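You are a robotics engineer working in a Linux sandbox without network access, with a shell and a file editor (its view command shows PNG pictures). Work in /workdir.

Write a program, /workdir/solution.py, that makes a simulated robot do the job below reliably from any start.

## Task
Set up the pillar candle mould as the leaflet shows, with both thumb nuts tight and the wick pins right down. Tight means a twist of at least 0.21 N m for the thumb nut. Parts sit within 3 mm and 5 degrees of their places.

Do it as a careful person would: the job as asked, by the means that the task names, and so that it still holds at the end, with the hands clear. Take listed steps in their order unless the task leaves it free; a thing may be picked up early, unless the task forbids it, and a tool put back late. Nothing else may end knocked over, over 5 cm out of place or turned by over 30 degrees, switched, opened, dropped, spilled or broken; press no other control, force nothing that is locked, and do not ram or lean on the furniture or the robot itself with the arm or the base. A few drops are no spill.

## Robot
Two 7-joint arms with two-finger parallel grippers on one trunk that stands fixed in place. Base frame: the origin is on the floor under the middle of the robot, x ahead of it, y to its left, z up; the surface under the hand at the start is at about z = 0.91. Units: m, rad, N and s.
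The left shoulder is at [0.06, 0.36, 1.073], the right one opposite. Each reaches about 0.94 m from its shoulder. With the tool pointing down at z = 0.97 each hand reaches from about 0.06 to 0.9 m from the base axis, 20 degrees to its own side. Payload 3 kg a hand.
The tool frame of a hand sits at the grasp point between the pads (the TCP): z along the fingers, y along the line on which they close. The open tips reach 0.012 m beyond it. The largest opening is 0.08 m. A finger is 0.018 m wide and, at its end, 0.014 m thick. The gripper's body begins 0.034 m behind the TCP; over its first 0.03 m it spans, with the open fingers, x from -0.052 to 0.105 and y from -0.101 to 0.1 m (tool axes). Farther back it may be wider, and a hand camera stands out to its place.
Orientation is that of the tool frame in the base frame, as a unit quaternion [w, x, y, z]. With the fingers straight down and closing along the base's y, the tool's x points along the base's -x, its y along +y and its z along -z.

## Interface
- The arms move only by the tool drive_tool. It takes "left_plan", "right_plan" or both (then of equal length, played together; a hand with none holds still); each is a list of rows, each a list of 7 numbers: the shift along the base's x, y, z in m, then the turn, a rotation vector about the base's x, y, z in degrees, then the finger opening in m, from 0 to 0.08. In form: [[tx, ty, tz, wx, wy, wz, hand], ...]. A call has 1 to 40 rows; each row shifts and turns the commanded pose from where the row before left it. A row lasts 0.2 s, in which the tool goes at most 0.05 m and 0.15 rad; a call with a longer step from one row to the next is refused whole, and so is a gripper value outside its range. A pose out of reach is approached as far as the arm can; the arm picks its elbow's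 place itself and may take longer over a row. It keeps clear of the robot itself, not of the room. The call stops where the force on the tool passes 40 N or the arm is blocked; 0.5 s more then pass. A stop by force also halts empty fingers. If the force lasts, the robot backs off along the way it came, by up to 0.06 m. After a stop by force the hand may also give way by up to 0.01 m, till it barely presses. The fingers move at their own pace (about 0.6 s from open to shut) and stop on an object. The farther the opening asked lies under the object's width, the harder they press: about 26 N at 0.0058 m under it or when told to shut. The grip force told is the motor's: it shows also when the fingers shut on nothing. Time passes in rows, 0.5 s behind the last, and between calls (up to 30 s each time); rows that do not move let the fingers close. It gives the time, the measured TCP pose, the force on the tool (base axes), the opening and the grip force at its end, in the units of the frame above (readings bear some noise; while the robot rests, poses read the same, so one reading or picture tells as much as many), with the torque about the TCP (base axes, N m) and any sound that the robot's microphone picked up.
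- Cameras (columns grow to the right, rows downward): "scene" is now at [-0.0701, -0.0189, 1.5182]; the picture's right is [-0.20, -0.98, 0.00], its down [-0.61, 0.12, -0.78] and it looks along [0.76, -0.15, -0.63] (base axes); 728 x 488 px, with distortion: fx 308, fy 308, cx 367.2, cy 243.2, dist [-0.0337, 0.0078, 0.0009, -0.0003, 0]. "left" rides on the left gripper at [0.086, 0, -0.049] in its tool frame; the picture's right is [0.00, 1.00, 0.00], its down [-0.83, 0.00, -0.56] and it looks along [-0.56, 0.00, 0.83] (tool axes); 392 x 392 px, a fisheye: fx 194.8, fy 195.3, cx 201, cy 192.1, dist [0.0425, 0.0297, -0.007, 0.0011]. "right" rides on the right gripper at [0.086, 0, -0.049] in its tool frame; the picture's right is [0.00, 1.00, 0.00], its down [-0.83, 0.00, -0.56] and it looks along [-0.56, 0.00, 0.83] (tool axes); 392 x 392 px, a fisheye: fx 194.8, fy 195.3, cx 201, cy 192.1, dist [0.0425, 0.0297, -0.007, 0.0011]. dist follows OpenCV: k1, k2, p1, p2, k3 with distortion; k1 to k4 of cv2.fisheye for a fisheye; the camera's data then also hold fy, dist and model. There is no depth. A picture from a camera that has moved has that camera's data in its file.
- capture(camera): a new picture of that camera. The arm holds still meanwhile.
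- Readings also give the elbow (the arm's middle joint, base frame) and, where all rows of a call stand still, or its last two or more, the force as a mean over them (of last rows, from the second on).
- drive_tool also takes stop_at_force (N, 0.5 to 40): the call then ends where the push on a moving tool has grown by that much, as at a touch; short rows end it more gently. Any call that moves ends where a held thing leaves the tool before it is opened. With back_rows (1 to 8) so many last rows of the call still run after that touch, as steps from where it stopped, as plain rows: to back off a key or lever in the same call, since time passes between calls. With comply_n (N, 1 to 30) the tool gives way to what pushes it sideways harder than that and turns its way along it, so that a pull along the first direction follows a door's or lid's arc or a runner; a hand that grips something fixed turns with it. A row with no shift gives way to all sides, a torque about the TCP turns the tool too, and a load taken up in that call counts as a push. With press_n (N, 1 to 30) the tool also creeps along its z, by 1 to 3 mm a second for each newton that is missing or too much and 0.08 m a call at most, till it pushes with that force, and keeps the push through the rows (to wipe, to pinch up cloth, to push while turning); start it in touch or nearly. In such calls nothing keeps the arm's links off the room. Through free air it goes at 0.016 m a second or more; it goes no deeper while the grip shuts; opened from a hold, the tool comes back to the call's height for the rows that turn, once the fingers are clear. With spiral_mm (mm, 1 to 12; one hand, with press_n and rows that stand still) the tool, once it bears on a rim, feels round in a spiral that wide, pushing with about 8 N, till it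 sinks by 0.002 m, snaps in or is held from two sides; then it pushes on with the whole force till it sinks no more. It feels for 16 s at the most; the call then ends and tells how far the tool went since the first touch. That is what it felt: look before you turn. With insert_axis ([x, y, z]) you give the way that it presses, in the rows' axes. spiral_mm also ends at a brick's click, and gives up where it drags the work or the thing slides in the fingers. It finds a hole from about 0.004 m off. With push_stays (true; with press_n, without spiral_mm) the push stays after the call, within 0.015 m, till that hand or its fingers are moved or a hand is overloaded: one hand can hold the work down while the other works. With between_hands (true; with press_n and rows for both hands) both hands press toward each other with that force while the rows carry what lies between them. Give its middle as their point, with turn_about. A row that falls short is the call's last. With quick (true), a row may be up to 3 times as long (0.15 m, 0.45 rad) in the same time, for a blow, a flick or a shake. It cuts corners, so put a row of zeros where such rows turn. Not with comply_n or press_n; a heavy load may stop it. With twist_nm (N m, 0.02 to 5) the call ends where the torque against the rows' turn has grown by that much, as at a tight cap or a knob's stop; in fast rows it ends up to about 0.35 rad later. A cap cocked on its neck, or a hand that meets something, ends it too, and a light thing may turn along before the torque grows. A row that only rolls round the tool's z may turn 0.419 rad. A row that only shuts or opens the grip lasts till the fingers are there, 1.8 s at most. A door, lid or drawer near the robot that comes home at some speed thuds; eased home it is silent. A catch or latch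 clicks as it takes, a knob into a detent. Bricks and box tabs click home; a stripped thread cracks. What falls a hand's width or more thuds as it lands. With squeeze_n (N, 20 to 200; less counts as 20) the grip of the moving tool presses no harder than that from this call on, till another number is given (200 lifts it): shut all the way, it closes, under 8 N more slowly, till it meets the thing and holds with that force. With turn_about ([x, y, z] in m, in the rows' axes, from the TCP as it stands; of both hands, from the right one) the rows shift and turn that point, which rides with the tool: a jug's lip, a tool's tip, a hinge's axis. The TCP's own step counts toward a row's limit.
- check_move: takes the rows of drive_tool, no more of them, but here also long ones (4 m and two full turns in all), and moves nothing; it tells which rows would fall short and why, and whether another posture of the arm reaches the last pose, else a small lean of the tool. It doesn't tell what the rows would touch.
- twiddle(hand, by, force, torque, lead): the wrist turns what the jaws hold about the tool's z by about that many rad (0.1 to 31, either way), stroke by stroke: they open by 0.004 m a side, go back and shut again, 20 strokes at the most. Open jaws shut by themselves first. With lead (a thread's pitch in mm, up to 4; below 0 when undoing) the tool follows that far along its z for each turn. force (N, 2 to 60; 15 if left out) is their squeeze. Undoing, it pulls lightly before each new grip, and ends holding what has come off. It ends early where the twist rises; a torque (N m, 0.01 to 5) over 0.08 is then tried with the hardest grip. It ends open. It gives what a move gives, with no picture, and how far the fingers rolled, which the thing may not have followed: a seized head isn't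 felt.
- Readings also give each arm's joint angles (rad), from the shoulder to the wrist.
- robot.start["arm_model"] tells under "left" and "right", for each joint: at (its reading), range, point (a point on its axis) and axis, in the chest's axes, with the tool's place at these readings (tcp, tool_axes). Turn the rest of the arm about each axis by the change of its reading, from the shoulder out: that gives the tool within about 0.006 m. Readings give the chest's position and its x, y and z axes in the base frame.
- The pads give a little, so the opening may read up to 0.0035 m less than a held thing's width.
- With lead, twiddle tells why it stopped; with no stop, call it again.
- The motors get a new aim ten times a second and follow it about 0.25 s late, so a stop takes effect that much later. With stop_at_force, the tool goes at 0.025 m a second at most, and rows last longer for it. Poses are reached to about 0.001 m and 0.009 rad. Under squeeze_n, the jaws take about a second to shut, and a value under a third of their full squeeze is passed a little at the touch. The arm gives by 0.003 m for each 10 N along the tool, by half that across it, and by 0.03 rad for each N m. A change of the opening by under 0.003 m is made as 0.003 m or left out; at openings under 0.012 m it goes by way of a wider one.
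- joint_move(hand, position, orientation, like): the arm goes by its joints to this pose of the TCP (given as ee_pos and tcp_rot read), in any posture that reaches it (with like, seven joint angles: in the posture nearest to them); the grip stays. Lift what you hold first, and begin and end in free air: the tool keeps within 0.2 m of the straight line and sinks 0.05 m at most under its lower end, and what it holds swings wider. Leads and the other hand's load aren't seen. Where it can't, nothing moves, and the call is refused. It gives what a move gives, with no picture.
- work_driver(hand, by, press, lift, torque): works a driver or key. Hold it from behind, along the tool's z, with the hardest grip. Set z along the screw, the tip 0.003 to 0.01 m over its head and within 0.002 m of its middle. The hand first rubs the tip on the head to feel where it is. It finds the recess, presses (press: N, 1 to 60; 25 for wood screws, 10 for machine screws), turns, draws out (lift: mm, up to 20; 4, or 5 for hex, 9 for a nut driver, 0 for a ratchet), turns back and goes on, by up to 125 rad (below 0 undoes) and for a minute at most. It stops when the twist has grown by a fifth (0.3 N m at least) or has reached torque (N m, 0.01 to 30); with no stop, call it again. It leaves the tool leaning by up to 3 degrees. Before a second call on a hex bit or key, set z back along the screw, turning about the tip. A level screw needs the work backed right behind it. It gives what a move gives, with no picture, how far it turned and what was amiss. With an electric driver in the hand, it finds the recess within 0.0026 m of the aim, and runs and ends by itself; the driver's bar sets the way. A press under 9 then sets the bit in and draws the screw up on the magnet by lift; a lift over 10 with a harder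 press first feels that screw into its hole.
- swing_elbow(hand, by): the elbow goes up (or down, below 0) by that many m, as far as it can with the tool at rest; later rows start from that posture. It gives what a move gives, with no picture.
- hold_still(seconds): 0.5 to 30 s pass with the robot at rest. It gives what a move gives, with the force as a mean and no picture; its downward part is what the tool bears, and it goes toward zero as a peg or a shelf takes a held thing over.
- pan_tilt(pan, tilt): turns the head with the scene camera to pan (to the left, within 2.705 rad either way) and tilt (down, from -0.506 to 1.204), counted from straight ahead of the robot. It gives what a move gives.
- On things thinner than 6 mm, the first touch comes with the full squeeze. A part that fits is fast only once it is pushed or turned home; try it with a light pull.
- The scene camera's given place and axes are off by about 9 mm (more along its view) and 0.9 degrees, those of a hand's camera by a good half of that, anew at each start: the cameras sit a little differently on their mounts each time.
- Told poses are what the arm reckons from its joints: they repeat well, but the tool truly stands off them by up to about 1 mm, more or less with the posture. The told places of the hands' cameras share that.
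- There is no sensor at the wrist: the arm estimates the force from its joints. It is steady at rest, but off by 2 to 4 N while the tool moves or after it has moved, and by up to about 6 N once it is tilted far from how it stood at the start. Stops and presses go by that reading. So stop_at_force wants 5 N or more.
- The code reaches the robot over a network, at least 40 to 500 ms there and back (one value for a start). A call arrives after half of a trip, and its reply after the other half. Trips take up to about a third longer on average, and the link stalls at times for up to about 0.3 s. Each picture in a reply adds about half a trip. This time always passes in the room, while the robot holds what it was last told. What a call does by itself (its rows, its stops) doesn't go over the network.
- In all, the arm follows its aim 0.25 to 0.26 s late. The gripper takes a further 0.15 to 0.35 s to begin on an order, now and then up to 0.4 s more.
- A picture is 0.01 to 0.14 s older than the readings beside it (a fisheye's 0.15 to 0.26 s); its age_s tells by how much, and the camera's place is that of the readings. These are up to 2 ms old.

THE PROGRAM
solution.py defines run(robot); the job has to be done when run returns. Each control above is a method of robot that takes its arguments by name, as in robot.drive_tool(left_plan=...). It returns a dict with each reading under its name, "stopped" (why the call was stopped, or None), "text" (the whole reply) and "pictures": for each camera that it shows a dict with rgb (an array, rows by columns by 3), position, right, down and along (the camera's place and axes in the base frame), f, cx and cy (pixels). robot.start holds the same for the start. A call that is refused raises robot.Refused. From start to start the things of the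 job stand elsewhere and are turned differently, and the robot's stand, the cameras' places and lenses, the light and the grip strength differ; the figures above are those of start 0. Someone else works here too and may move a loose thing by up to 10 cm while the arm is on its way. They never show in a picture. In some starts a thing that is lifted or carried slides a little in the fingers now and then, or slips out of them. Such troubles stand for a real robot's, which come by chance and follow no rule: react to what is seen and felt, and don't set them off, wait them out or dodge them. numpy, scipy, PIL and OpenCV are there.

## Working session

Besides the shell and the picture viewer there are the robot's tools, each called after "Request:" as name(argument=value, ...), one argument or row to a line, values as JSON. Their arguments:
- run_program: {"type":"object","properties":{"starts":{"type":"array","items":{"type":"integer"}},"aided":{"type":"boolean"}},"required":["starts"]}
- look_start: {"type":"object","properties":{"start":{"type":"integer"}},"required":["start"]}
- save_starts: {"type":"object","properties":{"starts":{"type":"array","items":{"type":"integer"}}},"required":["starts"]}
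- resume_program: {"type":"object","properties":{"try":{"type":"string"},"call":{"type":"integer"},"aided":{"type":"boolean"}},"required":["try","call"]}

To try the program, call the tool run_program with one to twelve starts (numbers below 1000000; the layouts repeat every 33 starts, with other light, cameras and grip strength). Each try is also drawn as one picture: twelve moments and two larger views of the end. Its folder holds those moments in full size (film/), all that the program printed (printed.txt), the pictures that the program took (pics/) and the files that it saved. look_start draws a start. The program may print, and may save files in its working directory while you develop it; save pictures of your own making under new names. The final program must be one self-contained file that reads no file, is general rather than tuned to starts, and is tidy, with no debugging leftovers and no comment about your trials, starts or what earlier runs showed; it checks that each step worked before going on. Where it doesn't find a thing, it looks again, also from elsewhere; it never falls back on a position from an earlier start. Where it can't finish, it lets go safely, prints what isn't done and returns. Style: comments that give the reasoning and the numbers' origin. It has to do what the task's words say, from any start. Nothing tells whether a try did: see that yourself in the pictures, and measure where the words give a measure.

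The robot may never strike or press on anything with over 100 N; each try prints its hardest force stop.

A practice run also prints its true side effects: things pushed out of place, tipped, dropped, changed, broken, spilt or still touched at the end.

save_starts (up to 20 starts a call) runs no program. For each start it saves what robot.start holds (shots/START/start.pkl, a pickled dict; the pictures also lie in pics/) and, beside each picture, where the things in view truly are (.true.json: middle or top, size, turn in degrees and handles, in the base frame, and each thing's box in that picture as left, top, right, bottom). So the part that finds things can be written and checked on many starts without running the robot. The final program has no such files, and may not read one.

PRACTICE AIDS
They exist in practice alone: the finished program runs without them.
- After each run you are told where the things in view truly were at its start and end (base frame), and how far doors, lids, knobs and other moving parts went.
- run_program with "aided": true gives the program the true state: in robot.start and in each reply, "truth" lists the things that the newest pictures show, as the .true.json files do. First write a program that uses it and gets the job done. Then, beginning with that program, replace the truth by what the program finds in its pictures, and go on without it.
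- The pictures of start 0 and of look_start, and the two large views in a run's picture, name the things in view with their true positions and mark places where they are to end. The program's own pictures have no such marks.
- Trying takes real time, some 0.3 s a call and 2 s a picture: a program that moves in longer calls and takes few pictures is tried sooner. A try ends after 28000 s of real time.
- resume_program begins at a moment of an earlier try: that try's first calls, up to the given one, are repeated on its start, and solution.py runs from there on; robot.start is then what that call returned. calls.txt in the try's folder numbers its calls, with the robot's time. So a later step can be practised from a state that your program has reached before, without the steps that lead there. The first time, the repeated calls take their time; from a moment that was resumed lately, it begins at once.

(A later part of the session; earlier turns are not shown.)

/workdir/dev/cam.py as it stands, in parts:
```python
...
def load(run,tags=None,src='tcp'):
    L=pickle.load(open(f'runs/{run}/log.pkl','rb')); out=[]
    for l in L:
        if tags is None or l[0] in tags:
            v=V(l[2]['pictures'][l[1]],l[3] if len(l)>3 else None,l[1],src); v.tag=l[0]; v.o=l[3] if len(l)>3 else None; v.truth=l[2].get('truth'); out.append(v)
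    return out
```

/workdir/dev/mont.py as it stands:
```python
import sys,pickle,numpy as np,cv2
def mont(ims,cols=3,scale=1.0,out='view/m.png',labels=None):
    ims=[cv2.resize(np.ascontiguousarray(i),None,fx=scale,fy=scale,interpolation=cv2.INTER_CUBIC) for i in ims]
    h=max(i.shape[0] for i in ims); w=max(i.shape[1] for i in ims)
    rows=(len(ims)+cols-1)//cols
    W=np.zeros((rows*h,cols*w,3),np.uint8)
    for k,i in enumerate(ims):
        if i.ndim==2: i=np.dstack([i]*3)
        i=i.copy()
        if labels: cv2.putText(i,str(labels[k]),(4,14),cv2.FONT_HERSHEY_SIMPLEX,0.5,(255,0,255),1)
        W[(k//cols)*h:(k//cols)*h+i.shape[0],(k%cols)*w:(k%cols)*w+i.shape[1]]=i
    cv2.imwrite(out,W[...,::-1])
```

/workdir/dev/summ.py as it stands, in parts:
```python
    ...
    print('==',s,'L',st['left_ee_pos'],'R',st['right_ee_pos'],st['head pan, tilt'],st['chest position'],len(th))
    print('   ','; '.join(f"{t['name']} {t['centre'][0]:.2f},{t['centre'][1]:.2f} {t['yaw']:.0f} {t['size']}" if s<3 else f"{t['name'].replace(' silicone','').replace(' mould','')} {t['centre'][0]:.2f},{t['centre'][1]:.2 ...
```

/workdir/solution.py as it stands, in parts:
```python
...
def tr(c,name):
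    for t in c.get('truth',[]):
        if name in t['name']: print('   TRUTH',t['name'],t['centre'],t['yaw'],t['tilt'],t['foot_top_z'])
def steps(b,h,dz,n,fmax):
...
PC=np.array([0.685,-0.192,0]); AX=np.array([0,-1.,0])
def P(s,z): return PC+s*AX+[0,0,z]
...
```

View /workdir/view/a.png

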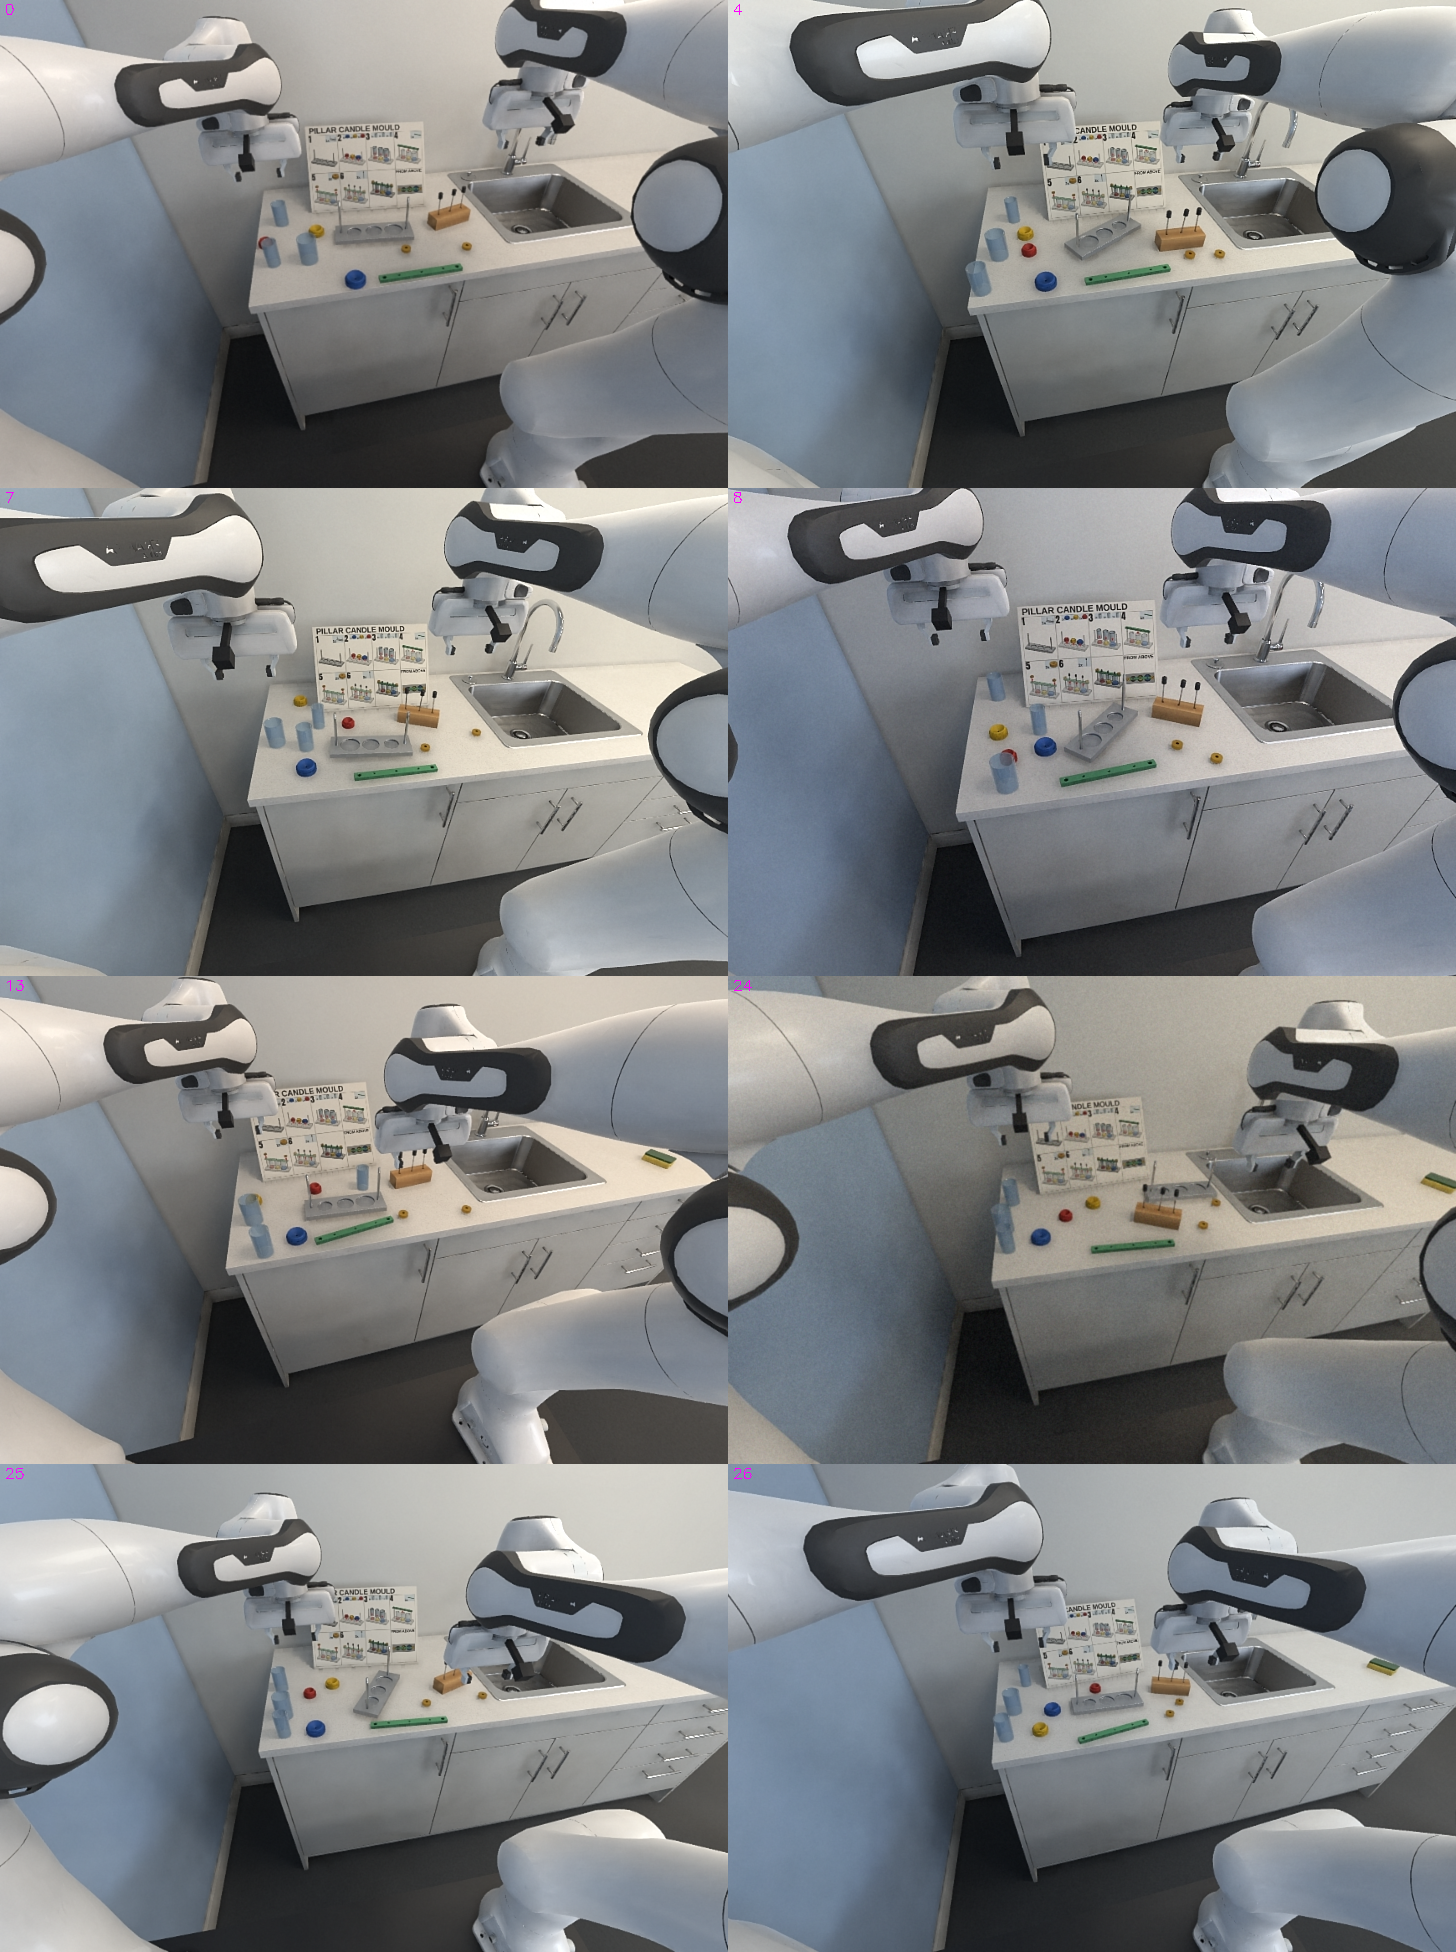

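```bash
cd /workdir && cat > dev/core.py <<'E'
import numpy as np, pickle
from scipy.spatial.transform import Rotation as Rot
TABLE=0.91
DOWN=np.diag([-1.,1.,-1.])
SHOULDER={'left':np.array([0.06,0.36,1.073]),'right':np.array([0.06,-0.36,1.073])}
def orient(a): return Rot.from_euler('ZYX',list(a)+[0]*(3-len(a)),degrees=True).as_matrix()@DOWN
def q2R(q): return Rot.from_quat([q[1],q[2],q[3],q[0]]).as_matrix()
def wrap(a): return (a+180)%360-180
def bearing(h,p): d=np.asarray(p)[:2]-SHOULDER[h][:2]; return np.degrees(np.arctan2(d[1],d[0]))
def midyaw(h,p): return bearing(h,p)+(45 if h=='right' else -45)
def unwrap(h,p,yaw): m=midyaw(h,p); return m+wrap(yaw-m)
def wrist(h,p,R):
    z=R[:,2]; q=p-0.207*z; u=q-SHOULDER[h]; u[2]=0; u/=np.linalg.norm(u)
    n=np.array([-u[1],u[0],0]); u=np.cross(z,n); u/=np.linalg.norm(u)
    return q-0.088*u,n
def reach(h,p,R): return 0.712-np.linalg.norm(wrist(h,np.asarray(p,float),R)[0]-SHOULDER[h])
def hand_boxes(w):
    g=w/2
    B=[(-.024,.024,-.102,.102,-.06,-.034),(-.032,.032,-.104,.104,-.105,-.06),(-.053,0,-.018,.018,-.08,-.034),
       (.066,.106,-.02,.02,-.075,-.034),(.02,.08,-.008,.008,-.10,-.05),(-.044,.044,-.044,.044,-.28,-.105)]
    for s in(1,-1):
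        B+=[(-.009,.009,*sorted((s*g,s*(g+.015))),-.008,.012),(-.011,.011,*sorted((s*g,s*(g+.027))),-.034,-.008)]
    B=np.array(B); return (B[:,::2]+B[:,1::2])/2,(B[:,1::2]-B[:,::2])/2
def clearance(p,R,w,pts):
    pts=pts[np.linalg.norm(pts[:,:2]-p[:2],axis=1)<0.3]
    c,hs=hand_boxes(w)
    low=(p[2]+c@R[2]-hs@abs(R[2]))[:6].min()-TABLE
    if not len(pts): return low
    q=abs(((pts[:,:3]-p)@R)[:,None]-c)-hs
    d=np.linalg.norm(np.maximum(q,0),axis=2)+np.minimum(q.max(2),0)
    return min(low,(d.min(1)-pts[:,3]).min())
def post(xy,r,top,step=0.008):
    z=np.arange(top,TABLE,-step)
    if r<0.008: return np.array([[*xy,k,r] for k in z])
    t=np.arange(16)*np.pi/8
    return np.array([[xy[0]+r*np.cos(a),xy[1]+r*np.sin(a),k,0.001] for k in z[::2] for a in t])
def slab(xy,yaw,l,w,top):
    c,s=np.cos(np.radians(yaw)),np.sin(np.radians(yaw))
    return np.array([[xy[0]+a*c-b*s,xy[1]+a*s+b*c,top,0.001] for a in np.linspace(-l/2,l/2,int(l/0.01)+1) for b in np.linspace(-w/2,w/2,int(w/0.02)+2)])
class Arm:
    def __init__(s,robot,h):
        s.robot=robot; s.h=h; s.read(robot.start); s.sync(); s.w=min(0.08,max(0,s.width)); s.log=[]
    def read(s,o):
        h=s.h; s.o=o; s.at=np.array(o[h+'_ee_pos']); s.rot=q2R(o[h+'_tcp_rot']); s.width=o[h+'_width']; s.force=np.array(o[h+'_force'])
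    def sync(s):
        s.p=s.at.copy(); s.a=Rot.from_matrix(s.rot@DOWN).as_euler('ZYX',degrees=True); s.a[0]=unwrap(s.h,s.p,s.a[0])
    def go(s,p=None,a=None,w=None,step=0.04,hold=0,**kw):
        p=s.p if p is None else np.array(p,float); w=s.w if w is None else w
        a=s.a if a is None else np.array(list(a)+[0]*(3-len(a)),float); a=np.array([unwrap(s.h,p,a[0]),a[1],a[2]])
        n=max(1,int(np.ceil(max(np.linalg.norm(p-s.p)/step,np.linalg.norm(a-s.a)/7.5))))
        Rs=[orient(s.a+(a-s.a)*i/n) for i in range(n+1)]
        rows=[[*((p-s.p)/n),*np.degrees(Rot.from_matrix(Rs[i+1]@Rs[i].T).as_rotvec()),w] for i in range(n)]+[[0,0,0,0,0,0,w]]*hold
        rows=[[float(x) for x in r] for r in rows]; s.w=w
        for i in range(0,len(rows),40):
            o=s.robot.drive_tool(**{s.h+'_plan':rows[i:i+40]},**kw); s.read(o)
            if o['stopped'] or 'out of reach' in o['text']:
                s.sync(); return False
        s.p=p; s.a=a; return True
    def fine(s,p,a=None,**kw):
        p=np.array(p,float); ok=s.go(p,a,hold=2,**kw)
        for _ in range(2):
            e=p-s.at
            if not ok or np.linalg.norm(e)<0.0005: break
            ok=s.go(s.p+0.7*e,hold=2)
        return ok
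    def snap(s,tag='',cam=None):
        s.go(hold=1); c=s.robot.capture(camera=cam or s.h); s.log.append((tag,cam or s.h,c,s.o)); pickle.dump(s.log,open('log.pkl','wb')); return c
    def show(s,tag):
        o=s.o; h=s.h
        print(tag,o[h+'_ee_pos'],'F',o[h+'_force'],'T',o[h+'_wrist_torque'],'w',o[h+'_width'],o[h+'_grasp_force'],'t',o['t'],extra(o))
def extra(o): return [l for l in o['text'].split('\n') if not l.startswith(('left_','right_','t:','chest','head','right joints','left joints','stops so far'))]
def must(ok,A,tag):
    if not ok: A.show('FAIL '+tag); raise SystemExit
E
cat > dev/aid.py <<'E'
class W:
    def __init__(s,robot):
        s.robot=robot; s.T={}; s.update(robot.start)
    def update(s,o):
        for t in o.get('truth',[]):
            k=t['name']
            if k in('wick pin','thumb nut'):
                same=[n for n in s.T if n.startswith(k)]
                d=[np.linalg.norm(np.subtract(s.T[n]['centre'],t['centre'])) for n in same]
                full=len(same)>=(3 if 'pin' in k else 2)
                k=same[int(np.argmin(d))] if d and (min(d)<0.02 or full) else k+str(len(same))
            s.T[k]=t
    def get(s,name): return [t for k,t in s.T.items() if name in k][0]
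    def pts(s,skip=''):
        out=[]
        for k,t in s.T.items():
            if skip and skip in k: continue
            c=t['centre']; z=t['size']; top=t['foot_top_z'][1]
            if 'plate' in k:
                a=np.array([np.cos(np.radians(t['yaw'])),np.sin(np.radians(t['yaw']))])
                out+=[slab(c,t['yaw'],0.25,0.084,0.928),post(c[:2]+0.106*a,0.004,1.044),post(c[:2]-0.106*a,0.004,1.044)]
            elif 'bar' in k or 'holder' in k: out.append(slab(c,t['yaw'],z[0],z[1],top))
            elif 'leaflet' not in k: out.append(post(c[:2],z[0]/2,top))
        out.append(np.array([[0.85+(z-0.91)*0.5,y,z,0.005] for y in np.arange(-0.42,0.01,0.02) for z in np.arange(0.92,1.18,0.02)]))
        return np.vstack(out)
def best_yaw(h,p,lean,w,pts,yaws=None,up=1.12,pref=None):
    best=None; m=midyaw(h,p); p=np.array(p,float)
    for y in (np.arange(m-150,m+151,5) if yaws is None else yaws):
        if abs(wrap(y-m))>152: continue
        R=orient([y,lean])
        if min(reach(h,p,R),reach(h,[*p[:2],up],R))<0: continue
        c=clearance(p,R,w,pts); sc=min(c,0.02)-1e-5*abs(unwrap(h,p,y)-(m if pref is None else pref))
        if best is None or sc>best[0]: best=(sc,y,c)
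    return best
def tr(c,name):
    for t in c.get('truth',[]):
        if name in t['name']: print('   TRUTH',t['name'],t['centre'],t['yaw'],t['tilt'],t['foot_top_z'])
def press(A,dz,n,fmax,tag=''):
    f0=None; out=[]
    for i in range(n):
        A.go(A.p+[0,0,dz],hold=2); f0=A.force[2] if f0 is None else f0
        out.append(f"{A.at[2]:.4f}:{A.force[2]:.1f}"+(str(extra(A.o)) if extra(A.o) else ''))
        if abs(A.force[2]-f0)>fmax: break
    print(tag,' '.join(out))
def pick(A,Wd,name,z,lean,w=0.08,up=1.14,sq=20,yaws=None,off=(0,0)):
    for _ in range(3):
        xy=np.array(Wd.get(name)['centre'][:2])+off
        ys=yaws(Wd.get(name)) if yaws else None
        sc,yaw,c=best_yaw(A.h,[*xy,z],lean,w,Wd.pts(name),ys,up)
        must(A.go([*xy,up],[yaw,lean],w),A,'above'); Wd.update(A.snap('pre'))
        if np.linalg.norm(Wd.get(name)['centre'][:2]+np.array(off)-xy)>0.002: print('MOVED',name); continue
        must(A.go([*xy,z+0.03],step=0.02),A,'down'); must(A.fine([*xy,z],step=0.015),A,'down'); Wd.update(A.snap('pre'))
        if np.linalg.norm(Wd.get(name)['centre'][:2]+np.array(off)-xy)>0.002: print('MOVED late',name); A.go([*xy,up]); continue
        break
    A.go(w=0.0,hold=6,squeeze_n=sq); A.show(f'grip {name} yaw {yaw:.0f} clear {c:.3f}'); A.snap('held')
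    must(A.go([*xy,up],step=0.03),A,'up'); tr(A.snap('held'),name.rstrip('012'))
def frame(Wd):
    t=Wd.get('plate'); a=np.radians(t['yaw']); PC=np.array([*t['centre'][:2],0]); AX=np.array([np.cos(a),np.sin(a),0])
    return (lambda s,z: PC+s*AX+[0,0,z]),t['yaw']
E
cat > dev/ex5.py <<'E'
def run(robot):
    A=Arm(robot,'right'); L=Arm(robot,'left'); Wd=W(robot)
    L.go([0.4,0.4,1.25])
    for name,s,w in (('red',-0.064,0.056),('yellow',0,0.062),('blue',0.064,0.069)):
        pick(A,Wd,name,0.930,10,up=1.11); P,py=frame(Wd)
        sc,yaw,c=best_yaw('right',P(s,0.942),10,w,Wd.pts(name)); print('place yaw',yaw,c)
        must(A.go(P(s,1.11),[yaw,10]),A,'over'); must(A.go(P(s,0.97),step=0.02),A,'down')
        must(A.fine(P(s,0.952),step=0.01),A,'down'); A.snap('held')
        press(A,-0.002,9,7,name)
        A.go(w=w,hold=4); A.sync()
        A.go(P(s,1.12),step=0.03); c=A.snap('held'); tr(c,name); Wd.update(c)
    for name,s in (('narrow',-0.064),('medium',0),('wide',0.064)):
        pick(A,Wd,name,0.980,0,up=1.13); P,py=frame(Wd)
        sc,yaw,c=best_yaw('right',P(s,1.005),0,0.08,Wd.pts(name)); print('place yaw',yaw,c)
        must(A.go(P(s,1.13),[yaw,0]),A,'over'); must(A.go(P(s,1.04),step=0.02),A,'down')
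        must(A.fine(P(s,1.022),step=0.01),A,'down'); A.snap('held')
        press(A,-0.002,18,20,name); tr(A.snap('held'),name)
        A.go(w=0.08,hold=4); A.sync()
        A.go(P(s,1.14),step=0.03); c=A.snap('held'); tr(c,name); Wd.update(c)
E
cat dev/core.py dev/aid.py dev/ex5.py > solution.py
```

```text
(no output)
```

Request:
run_program(
  starts=[11],
  aided=true,
)

```text
start 11: the program crashed; ended at 73 s after 48 calls; force stops 0; side effects: mould cone medium is still touched; picture: runs/010_start11/film.png
truly, at the start (base frame, m): mould plate middle [0.685, -0.192, 0.978], turned -90.0 degrees; red silicone cone middle [0.762, -0.017, 0.922], turned -120.0 degrees; narrow mould tube middle [0.781, -0.097, 0.95], turned 97.0 degrees; yellow silicone cone middle [0.576, -0.117, 0.922], turned -168.0 degrees; medium mould tube middle [0.579, 0.14, 0.95], turned 66.0 degrees; blue silicone cone middle [0.595, 0.03, 0.922], turned -62.0 degrees; wide mould tube middle [0.692, 0.064, 0.95], turned -168.0 degrees; clamp bar middle [0.521, -0.436, 0.916], turned 89.0 degrees; wick pin middle [0.747, -0.377, 0.977], turned -14.0 degrees; wick pin middle [0.735, -0.426, 0.977], turned -14.0 degrees; wick pin middle [0.725, -0.467, 0.977], turned -14.0 degrees; thumb nut middle [0.595, -0.225, 0.917], turned 98.0 degrees; thumb nut middle [0.636, -0.471, 0.917], turned -1.0 degrees; pin holder middle [0.735, -0.424, 0.932], turned -104.0 degrees
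truly, at the end (base frame, m): mould plate middle [0.685, -0.192, 0.978], turned -90.0 degrees; red silicone cone middle [0.685, -0.128, 0.934], turned 40.0 degrees; narrow mould tube middle [0.781, -0.097, 0.95], turned 97.0 degrees; yellow silicone cone middle [0.575, -0.117, 1.098], turned -168.0 degrees; medium mould tube middle [0.579, 0.14, 0.95], turned 66.0 degrees; blue silicone cone middle [0.595, 0.03, 0.922], turned -62.0 degrees; wide mould tube middle [0.692, 0.064, 0.95], turned -168.0 degrees; clamp bar middle [0.521, -0.436, 0.916], turned 89.0 degrees; wick pin middle [0.747, -0.377, 0.977], turned -14.0 degrees; wick pin middle [0.735, -0.426, 0.977], turned -14.0 degrees; wick pin middle [0.725, -0.467, 0.977], turned -14.0 degrees; thumb nut middle [0.595, -0.225, 0.917], turned 98.0 degrees; thumb nut middle [0.636, -0.471, 0.917], turned -1.0 degrees; pin holder middle [0.735, -0.424, 0.932], turned -104.0 degrees; leaflet middle [0.949, -0.207, 1.043], turned -84.0 degrees
truly, parts that move: sink unit cupboard door turns from 0 (shut) to 94 (open) degrees: 0 at the start, 0 to 0 on the way, 0 at the end
grip red yaw 166 clear -0.001 [0.7621, -0.0175, 0.9299] F [0.3, 0.8, -0.7] T [-0.07, -0.04, 0.06] w 0.0421 17.3 t 21.5 []
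   TRUTH red silicone cone [0.762, -0.018, 1.101] -119.0 0 [1.089, 1.113]
place yaw -34.635074122619045 -0.0003366793430588898
red 0.9500:1.1 0.9478:2.1 0.9456:1.6 0.9436:1.5 0.9420:1.7 0.9418:5.0 0.9417:9.4
   TRUTH red silicone cone [0.685, -0.128, 0.934] 40.0 0 [0.922, 0.946]
grip yellow yaw 30 clear 0.023 [0.5759, -0.1171, 0.9297] F [0.7, -0.6, -0.4] T [-0.1, 0.29, 0.04] w 0.0491 21.5 t 68.3 []
   TRUTH yellow silicone cone [0.575, -0.117, 1.098] -168.0 0 [1.086, 1.11]
Traceback (most recent call last):
  File "solution.py", line 138, in run
    sc,yaw,c=best_yaw('right',P(s,0.942),10,w,Wd.pts(name)); print('place yaw',yaw,c)
                                              ~~~~~~^^^^^^
  File "solution.py", line 91, in pts
    c=t['centre']; z=t['size']; top=t['foot_top_z'][1]
                     ~^^^^^^^^
KeyError: 'size'
```

```bash
cd /workdir && sed -i "s/            k=t\['name'\]$/            k=t['name']\n            if not any(n in k for n in('cone','tube','plate','bar','nut','pin')): continue/" dev/aid.py && cat dev/core.py dev/aid.py dev/ex5.py > solution.py
```

```text
(no output)
```

Request:
run_program(
  starts=[11],
  aided=true,
)

```text
start 11: the program crashed; ended at 156 s after 110 calls; force stops 0; side effects: none; picture: runs/011_start11/film.png
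truly, at the start (base frame, m): mould plate middle [0.685, -0.192, 0.978], turned -90.0 degrees; red silicone cone middle [0.762, -0.017, 0.922], turned -120.0 degrees; narrow mould tube middle [0.781, -0.097, 0.95], turned 97.0 degrees; yellow silicone cone middle [0.576, -0.117, 0.922], turned -168.0 degrees; medium mould tube middle [0.579, 0.14, 0.95], turned 66.0 degrees; blue silicone cone middle [0.595, 0.03, 0.922], turned -62.0 degrees; wide mould tube middle [0.692, 0.064, 0.95], turned -168.0 degrees; clamp bar middle [0.521, -0.436, 0.916], turned 89.0 degrees; wick pin middle [0.747, -0.377, 0.977], turned -14.0 degrees; wick pin middle [0.735, -0.426, 0.977], turned -14.0 degrees; wick pin middle [0.725, -0.467, 0.977], turned -14.0 degrees; thumb nut middle [0.595, -0.225, 0.917], turned 98.0 degrees; thumb nut middle [0.636, -0.471, 0.917], turned -1.0 degrees; pin holder middle [0.735, -0.424, 0.932], turned -104.0 degrees
truly, at the end (base frame, m): mould plate middle [0.685, -0.192, 0.978], turned -90.0 degrees; red silicone cone middle [0.685, -0.128, 0.934], turned 39.0 degrees; narrow mould tube middle [0.781, -0.097, 0.95], turned 97.0 degrees; yellow silicone cone middle [0.685, -0.192, 0.934], turned 141.0 degrees; medium mould tube middle [0.579, 0.14, 0.95], turned 66.0 degrees; blue silicone cone middle [0.685, -0.256, 0.934], turned -54.0 degrees; wide mould tube middle [0.692, 0.064, 0.95], turned -168.0 degrees; clamp bar middle [0.521, -0.436, 0.916], turned 89.0 degrees; wick pin middle [0.747, -0.377, 0.977], turned -14.0 degrees; wick pin middle [0.735, -0.426, 0.977], turned -14.0 degrees; wick pin middle [0.725, -0.467, 0.977], turned -14.0 degrees; thumb nut middle [0.595, -0.225, 0.917], turned 98.0 degrees; thumb nut middle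 [0.636, -0.471, 0.917], turned -1.0 degrees; pin holder middle [0.735, -0.424, 0.932], turned -104.0 degrees; leaflet middle [0.949, -0.207, 1.043], turned -84.0 degrees
truly, parts that move: sink unit cupboard door turns from 0 (shut) to 94 (open) degrees: 0 at the start, 0 to 0 on the way, 0 at the end
grip red yaw 166 clear -0.001 [0.7623, -0.0166, 0.9296] F [0.8, 0.3, -0.2] T [-0.05, 0.06, 0.05] w 0.0421 17.1 t 21.6 []
   TRUTH red silicone cone [0.763, -0.018, 1.101] -120.0 0 [1.089, 1.113]
place yaw -34.635074122619045 -0.0003366793430588898
red 0.9493:0.5 0.9486:0.6 0.9466:-0.2 0.9446:0.2 0.9424:1.0 0.9420:4.1 0.9420:8.5
   TRUTH red silicone cone [0.685, -0.128, 0.934] 39.0 0 [0.922, 0.946]
MOVED late yellow
grip yellow yaw 116 clear 0.020 [0.5784, -0.053, 0.9294] F [1.2, -0.2, -0.6] T [-0.06, 0.15, 0.0] w 0.0494 16.7 t 83.3 []
   TRUTH yellow silicone cone [0.578, -0.054, 1.098] -173.0 0 [1.086, 1.11]
place yaw 70.04547252566809 0.0007466640822030796
yellow 0.9496:-1.7 0.9474:0.0 0.9455:0.8 0.9442:1.2 0.9420:0.3 0.9420:4.1 0.9420:8.3
   TRUTH yellow silicone cone [0.685, -0.192, 0.934] 141.0 0 [0.922, 0.946]
grip blue yaw 56 clear 0.011 [0.5943, 0.0301, 0.9297] F [2.2, 1.0, 0.2] T [-0.2, 0.14, 0.05] w 0.0575 16.3 t 127.2 []
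   TRUTH blue silicone cone [0.595, 0.03, 1.098] -62.0 0 [1.086, 1.11]
place yaw 64.44745563349856 0.0005424982725465641
blue 0.9503:-0.9 0.9477:-0.4 0.9457:-0.5 0.9441:0.3 0.9420:0.4 0.9420:4.6 0.9420:8.0
   TRUTH blue silicone cone [0.685, -0.256, 0.934] -54.0 0 [0.922, 0.946]
Traceback (most recent call last):
  File "solution.py", line 146, in run
    pick(A,Wd,name,0.980,0,up=1.13); P,py=frame(Wd)
    ~~~~^^^^^^^^^^^^^^^^^^^^^^^^^^^
  File "solution.py", line 123, in pick
    sc,yaw,c=best_yaw(A.h,[*xy,z],lean,w,Wd.pts(name),ys,up)
    ^^^^^^^^
TypeError: cannot unpack non-iterable NoneType object
```

```bash
cd /workdir && cat > dev/ex6.py <<'E'
def run(robot):
    A=Arm(robot,'right'); Wd=W(robot); Wd.update(A.snap('x','scene'))
    for name,s,lean in (('narrow',-0.064,15),('medium',0,0),('wide',0.064,10)):
        pick(A,Wd,name,0.980,lean,up=1.125); P,py=frame(Wd)
        sc,yaw,c=best_yaw('right',P(s,1.005),lean,0.08,Wd.pts(name)); print('place yaw',yaw,c)
        must(A.go(P(s,1.125),[yaw,lean]),A,'over'); must(A.go(P(s,1.04),step=0.02),A,'down')
        must(A.fine(P(s,1.022),step=0.01),A,'down'); A.snap('held')
        press(A,-0.002,18,20,name); tr(A.snap('held'),name)
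        A.go(w=0.08,hold=4); A.sync()
        A.go(P(s,1.14),step=0.03); c=A.snap('held'); tr(c,name); Wd.update(c)
    t=Wd.get('bar')
    pick(A,Wd,'bar',0.9245,0,w=0.05,up=1.09,yaws=lambda t:[t['yaw'],t['yaw']+180],sq=40)
    must(A.go(P(0,1.09),[py+180,0]),A,'over'); must(A.fine(P(0,1.064),step=0.01),A,'down'); A.snap('held')
    press(A,-0.002,22,12,'bar'); tr(A.snap('held'),'bar')
    A.go(w=0.04,hold=4); A.sync()
    A.go(P(0,1.14),step=0.03); c=A.snap('held'); tr(c,''); Wd.update(c)
E
cat dev/core.py dev/aid.py dev/ex6.py > solution.py
```

```text
(no output)
```

Request:
resume_program(
  try="runs/011_start11",
  call=110,
  aided=true,
)

```text
start 11: the program ran to its end; ended at 179 s after 18 calls; force stops 0; side effects: mould tube narrow is still touched; picture: runs/012_start11/film.png
truly, at the start (base frame, m): mould plate middle [0.685, -0.192, 0.978], turned -90.0 degrees; red silicone cone middle [0.762, -0.017, 0.922], turned -120.0 degrees; narrow mould tube middle [0.781, -0.097, 0.95], turned 97.0 degrees; yellow silicone cone middle [0.576, -0.117, 0.922], turned -168.0 degrees; medium mould tube middle [0.579, 0.14, 0.95], turned 66.0 degrees; blue silicone cone middle [0.595, 0.03, 0.922], turned -62.0 degrees; wide mould tube middle [0.692, 0.064, 0.95], turned -168.0 degrees; clamp bar middle [0.521, -0.436, 0.916], turned 89.0 degrees; wick pin middle [0.747, -0.377, 0.977], turned -14.0 degrees; wick pin middle [0.735, -0.426, 0.977], turned -14.0 degrees; wick pin middle [0.725, -0.467, 0.977], turned -14.0 degrees; thumb nut middle [0.595, -0.225, 0.917], turned 98.0 degrees; thumb nut middle [0.636, -0.471, 0.917], turned -1.0 degrees; pin holder middle [0.735, -0.424, 0.932], turned -104.0 degrees
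truly, at the end (base frame, m): mould plate middle [0.685, -0.192, 0.978], turned -90.0 degrees; red silicone cone middle [0.685, -0.128, 0.934], turned 39.0 degrees; narrow mould tube middle [0.76, -0.102, 1.093], turned 60.0 degrees; yellow silicone cone middle [0.685, -0.192, 0.934], turned 141.0 degrees; medium mould tube middle [0.579, 0.14, 0.95], turned 66.0 degrees; blue silicone cone middle [0.685, -0.256, 0.934], turned -54.0 degrees; wide mould tube middle [0.692, 0.064, 0.95], turned -168.0 degrees; clamp bar middle [0.521, -0.436, 0.916], turned 89.0 degrees; wick pin middle [0.747, -0.377, 0.977], turned -14.0 degrees; wick pin middle [0.735, -0.426, 0.977], turned -14.0 degrees; wick pin middle [0.725, -0.467, 0.977], turned -14.0 degrees; thumb nut middle [0.595, -0.225, 0.917], turned 98.0 degrees; thumb nut middle [0.636, -0.471, 0.917], turned -1.0 degrees; leaflet middle [0.949, -0.207, 1.043], turned -84.0 degrees; pin holder middle [0.735, -0.424, 0.932], turned -104.0 degrees
truly, parts that move: sink unit cupboard door turns from 0 (shut) to 94 (open) degrees: 0 at the start, 0 to 0 on the way, 0 at the end
grip narrow yaw 135 clear 0.021 [0.7815, -0.0968, 0.9802] F [0.5, 0.6, 0.8] T [-0.14, 0.1, 0.11] w 0.0416 17.6 t 173.1 []
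   TRUTH narrow mould tube [0.78, -0.096, 1.095] 97.0 0 [1.055, 1.135]
place yaw -59.635074122619045 0.017702624946216914
FAIL over [0.7604, -0.1025, 1.1235] F [1.8, 0.3, -0.7] T [-0.16, 0.23, -0.01] w 0.0416 16.9 t 179.2 ['right hand out of reach, approached as far as the arm can: row 6 (row 6: the arm is stretched; short by 0.002 m and 0.122 rad)']
```

```bash
cd /workdir && sed -i "s/must(A.go(P(s,1.125),\[yaw,lean\]),A,'over');/A.go(P(s,1.125)+[-0.03,0,0]); must(A.go(P(s,1.125),[yaw,lean]),A,'over');/" dev/ex6.py && cat dev/core.py dev/aid.py dev/ex6.py > solution.py
```

```text
(no output)
```

Request:
resume_program(
  try="runs/011_start11",
  call=110,
  aided=true,
)

```text
start 11: the program ran to its end; ended at 382 s after 172 calls; force stops 0; side effects: none; picture: runs/013_start11/film.png
truly, at the start (base frame, m): mould plate middle [0.685, -0.192, 0.978], turned -90.0 degrees; red silicone cone middle [0.762, -0.017, 0.922], turned -120.0 degrees; narrow mould tube middle [0.781, -0.097, 0.95], turned 97.0 degrees; yellow silicone cone middle [0.576, -0.117, 0.922], turned -168.0 degrees; medium mould tube middle [0.579, 0.14, 0.95], turned 66.0 degrees; blue silicone cone middle [0.595, 0.03, 0.922], turned -62.0 degrees; wide mould tube middle [0.692, 0.064, 0.95], turned -168.0 degrees; clamp bar middle [0.521, -0.436, 0.916], turned 89.0 degrees; wick pin middle [0.747, -0.377, 0.977], turned -14.0 degrees; wick pin middle [0.735, -0.426, 0.977], turned -14.0 degrees; wick pin middle [0.725, -0.467, 0.977], turned -14.0 degrees; thumb nut middle [0.595, -0.225, 0.917], turned 98.0 degrees; thumb nut middle [0.636, -0.471, 0.917], turned -1.0 degrees; pin holder middle [0.735, -0.424, 0.932], turned -104.0 degrees
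truly, at the end (base frame, m): mould plate middle [0.685, -0.183, 0.978], turned -90.0 degrees; red silicone cone middle [0.685, -0.119, 0.934], turned 39.0 degrees; narrow mould tube middle [0.685, -0.119, 0.976], turned -101.0 degrees; yellow silicone cone middle [0.685, -0.182, 0.935], turned 139.0 degrees; medium mould tube middle [0.685, -0.179, 0.977], turned 34.0 degrees; blue silicone cone middle [0.685, -0.247, 0.934], turned -55.0 degrees; wide mould tube middle [0.687, -0.245, 0.973], turned 180.0 degrees; clamp bar middle [0.685, -0.191, 1.052], turned 90.0 degrees; wick pin middle [0.747, -0.377, 0.977], turned -14.0 degrees; wick pin middle [0.735, -0.426, 0.977], turned -14.0 degrees; wick pin middle [0.725, -0.467, 0.977], turned -14.0 degrees; thumb nut middle [0.595, -0.225, 0.917], turned 98.0 degrees; thumb nut middle [0.636, -0.471, 0.917], turned -1.0 degrees; leaflet middle [0.949, -0.207, 1.043], turned -84.0 degrees; pin holder middle [0.735, -0.424, 0.932], turned -104.0 degrees

grip medium yaw 89 clear 0.033 [0.5792, 0.1399, 0.9786] F [0.7, 0.9, -1.0] T [-0.09, 0.07, -0.03] w 0.0489 16.9 t 238.0 []
   TRUTH medium mould tube [0.578, 0.14, 1.083] 66.0 0 [1.043, 1.123]
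place yaw 60.04547252566809 0.02199999999999988
medium 1.0190:0.5 1.0167:1.9 1.0146:1.6 1.0130:2.1 1.0104:0.8 1.0095:0.8 1.0072:0.6 1.0054:0.0 1.0047:2.7 1.0046:5.0 1.0046:9.9 1.0046:11.0 1.0045:14.6 1.0044:17.4 1.0015:17.5 1.0014:21.6
   TRUTH medium mould tube [0.686, -0.192, 0.976] 37.0 0 [0.936, 1.016]
   TRUTH medium mould tube [0.686, -0.192, 0.976] 37.0 0 [0.936, 1.016]
grip wide yaw 139 clear 0.070 [0.6923, 0.0641, 0.9786] F [1.2, -0.6, -1.2] T [0.04, 0.01, 0.08] w 0.0551 17.1 t 296.6 []
   TRUTH wide mould tube [0.69, 0.063, 1.083] -167.0 0 [1.043, 1.123]
place yaw 89.44745563349856 0.013335495058031235
wide 1.0193:0.5 1.0176:2.9 1.0151:4.2 1.0146:5.5 1.0120:5.3 1.0107:5.8 1.0086:5.7 1.0081:8.4 1.0071:10.0 1.0062:12.1 1.0049:12.2 1.0029:12.5 1.0014:12.8 0.9947:5.0 0.9926:6.2 0.9912:6.4 0.9904:8.5 0.9892:8.9
   TRUTH wide mould tube [0.686, -0.235, 0.982] 171.0 77 [0.935, 1.028]
   TRUTH wide mould tube [0.687, -0.245, 0.974] 180.0 90 [0.935, 1.013]
grip bar yaw 89 clear 0.033 [0.5209, -0.4366, 0.9227] F [0.5, 1.2, 0.0] T [0.18, 0.2, 0.05] w 0.0198 43.0 t 355.7 []
   TRUTH clamp bar [0.519, -0.429, 1.079] 89.0 0 [1.073, 1.085]
bar 1.0612:-2.6 1.0599:-2.5 1.0589:1.7 1.0589:5.0 1.0589:8.4 1.0589:11.9
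   TRUTH clamp bar [0.685, -0.191, 1.052] 90.0 0 [1.046, 1.058]
   TRUTH mould plate [0.685, -0.183, 0.978] -90.0 0 [0.91, 1.046]
   TRUTH red silicone cone [0.685, -0.119, 0.934] 39.0 0 [0.922, 0.946]
   TRUTH narrow mould tube [0.685, -0.119, 0.976] -101.0 0 [0.936, 1.016]
   TRUTH yellow silicone cone [0.685, -0.182, 0.935] 139.0 2 [0.922, 0.948]
   TRUTH medium mould tube [0.685, -0.179, 0.977] 34.0 2 [0.936, 1.018]
   TRUTH blue silicone cone [0.685, -0.247, 0.934] -55.0 0 [0.922, 0.946]
   TRUTH wide mould tube [0.687, -0.245, 0.973] 180.0 90 [0.935, 1.012]
   TRUTH clamp bar [0.685, -0.191, 1.052] 90.0 0 [1.046, 1.058]
   TRUTH wick pin [0.747, -0.377, 0.977] -14.0 2 [0.916, 1.037]
   TRUTH wick pin [0.735, -0.426, 0.977] -14.0 2 [0.916, 1.037]
   TRUTH wick pin [0.725, -0.467, 0.977] -14.0 2 [0.916, 1.037]
   TRUTH thumb nut [0.595, -0.225, 0.917] 98.0 0 [0.91, 0.925]
   TRUTH thumb nut [0.636, -0.471, 0.917] -1.0 0 [0.91, 0.925]
   TRUTH leaflet [0.949, -0.207, 1.043] -84.0 0 [0.91, 1.175]
   TRUTH pin holder [0.735, -0.424, 0.932] -104.0 0 [0.91, 0.955]
```

```bash
cd /workdir && head -8 runs/013_start11/printed.txt; cat runs/013_start11/calls.txt | sed -n '108,290p' | awk '{printf "%s %s %s; ", $1,$2,substr($4,1,3)}'; python3 - <<'E'
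import sys; sys.path.insert(0,'dev')
from cam import *
from mont import mont
Vs=load('013_start11')
print(len(Vs))
mont([v.rgb for v in Vs[1:]],6,0.8,'view/a.png',labels=[f"{i+1} {v.tag} {v.o['right_ee_pos'][2]}" for i,v in enumerate(Vs[1:])])
E
```

```text
grip narrow yaw 135 clear 0.021 [0.7816, -0.0965, 0.9805] F [0.2, 0.8, -0.2] T [-0.01, 0.02, 0.12] w 0.0416 16.8 t 173.0 []
   TRUTH narrow mould tube [0.78, -0.097, 1.094] 97.0 0 [1.054, 1.134]
place yaw -59.635074122619045 0.017702624946216914
narrow 1.0207:1.7 1.0183:1.9 1.0163:1.9 1.0147:2.0 1.0126:0.9 1.0106:1.1 1.0085:0.6 1.0067:0.5 1.0066:4.0 1.0066:7.6 1.0065:11.1 1.0065:14.6 1.0064:17.8 1.0058:21.1 1.0038:18.7 1.0038:22.4
   TRUTH narrow mould tube [0.686, -0.128, 0.976] -96.0 0 [0.936, 1.016]
   TRUTH narrow mould tube [0.685, -0.128, 0.976] -96.0 0 [0.936, 1.016]
grip medium yaw 89 clear 0.033 [0.5792, 0.1399, 0.9786] F [0.7, 0.9, -1.0] T [-0.09, 0.07, -0.03] w 0.0489 16.9 t 238.0 []
   TRUTH medium mould tube [0.578, 0.14, 1.083] 66.0 0 [1.043, 1.123]
108 154.6 dri; 109 155.7 dri; 110 155.8 cap; 111 157.0 dri; 112 157.1 cap; 113 159.9 dri; 114 160.9 dri; 115 161.1 cap; 116 163.1 dri; 117 164.7 dri; 118 166.0 dri; 119 167.2 dri; 120 168.3 dri; 121 168.5 cap; 122 173.0 dri; 123 174.1 dri; 124 174.2 cap; 125 176.0 dri; 126 177.0 dri; 127 177.2 cap; 128 179.5 dri; 129 186.1 dri; 130 187.8 dri; 131 189.2 dri; 132 190.5 dri; 133 191.8 dri; 134 192.8 dri; 135 193.0 cap; 136 194.3 dri; 137 195.6 dri; 138 196.8 dri; 139 198.1 dri; 140 199.3 dri; 141 200.6 dri; 142 201.8 dri; 143 203.1 dri; 144 204.4 dri; 145 205.6 dri; 146 206.9 dri; 147 208.2 dri; 148 209.4 dri; 149 210.7 dri; 150 212.5 dri; 151 213.8 dri; 152 214.8 dri; 153 215.0 cap; 154 217.9 dri; 155 219.6 dri; 156 220.7 dri; 157 220.8 cap; 158 225.6 dri; 159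 226.6 dri; 160 226.8 cap; 161 228.7 dri; 162 230.4 dri; 163 231.6 dri; 164 232.9 dri; 165 233.9 dri; 166 234.1 cap; 167 238.0 dri; 168 239.1 dri; 169 239.2 cap; 170 241.1 dri; 171 242.1 dri; 172 242.3 cap; 173 244.9 dri; 174 246.3 dri; 175 248.2 dri; 176 249.6 dri; 177 250.9 dri; 178 252.1 dri; 179 253.2 dri; 180 253.3 cap; 181 254.7 dri; 182 255.9 dri; 183 257.2 dri; 184 258.5 dri; 185 259.7 dri; 186 261.0 dri; 187 262.2 dri; 188 263.5 dri; 189 264.8 dri; 190 266.0 dri; 191 267.2 dri; 192 268.5 dri; 193 269.8 dri; 194 271.0 dri; 195 272.8 dri; 196 274.1 dri; 197 275.1 dri; 198 275.3 cap; 199 278.4 dri; 200 280.1 dri; 201 281.1 dri; 202 281.3 cap; 203 284.4 dri; 204 285.4 dri; 205 285.6 cap; 206 287.5 dri; 207 289.1 dri; 208 290.4 dri; 209 291.7 dri; 210 292.7 dri; 211 292.9 cap; 212 296.6 dri; 213 297.7 dri; 214 297.8 cap; 215 299.7 dri; 216 300.8 dri; 217 300.9 cap; 218 303.5 dri; 219 305.6 dri; 220 307.2 dri; 221 308.7 dri; 222 309.9 dri; 223 311.2 dri; 224 312.3 dri; 225 312.4 cap; 226 313.8 dri; 227 315.1 dri; 228 316.3 dri; 229 317.6 dri; 230 318.8 dri; 231 320.1 dri; 232 321.4 dri; 233 322.6 dri; 234 323.9 dri; 235 325.1 dri; 236 326.4 dri; 237 327.7 dri; 238 328.9 dri; 239 330.2 dri; 240 331.4 dri; 241 332.7 dri; 242 334.0 dri; 243 335.2 dri; 244 336.3 dri; 245 336.4 cap; 246 339.0 dri; 247 340.9 dri; 248 341.9 dri; 249 342.1 cap; 250 344.3 dri; 251 345.3 dri; 252 345.5 cap; 253 347.6 dri; 254 349.3 dri; 255 350.5 dri; 256 351.8 dri; 257 352.9 dri; 258 353.0 cap; 259 355.7 dri; 260 356.8 dri; 261 356.9 cap; 262 358.9 dri; 263 359.9 dri; 264 360.1 cap; 265 362.6 dri; 266 364.2 dri; 267 365.5 dri; 268 366.8 dri; 269 367.8 dri; 270 368.0 cap; 271 369.3 dri; 272 370.6 dri; 273 371.8 dri; 274 373.1 dri; 275 374.3 dri; 276 375.6 dri; 277 376.6 dri; 278 376.8 cap; 279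 379.8 dri; 280 381.1 dri; 281 382.1 dri; 282 382.3 cap; 29
```

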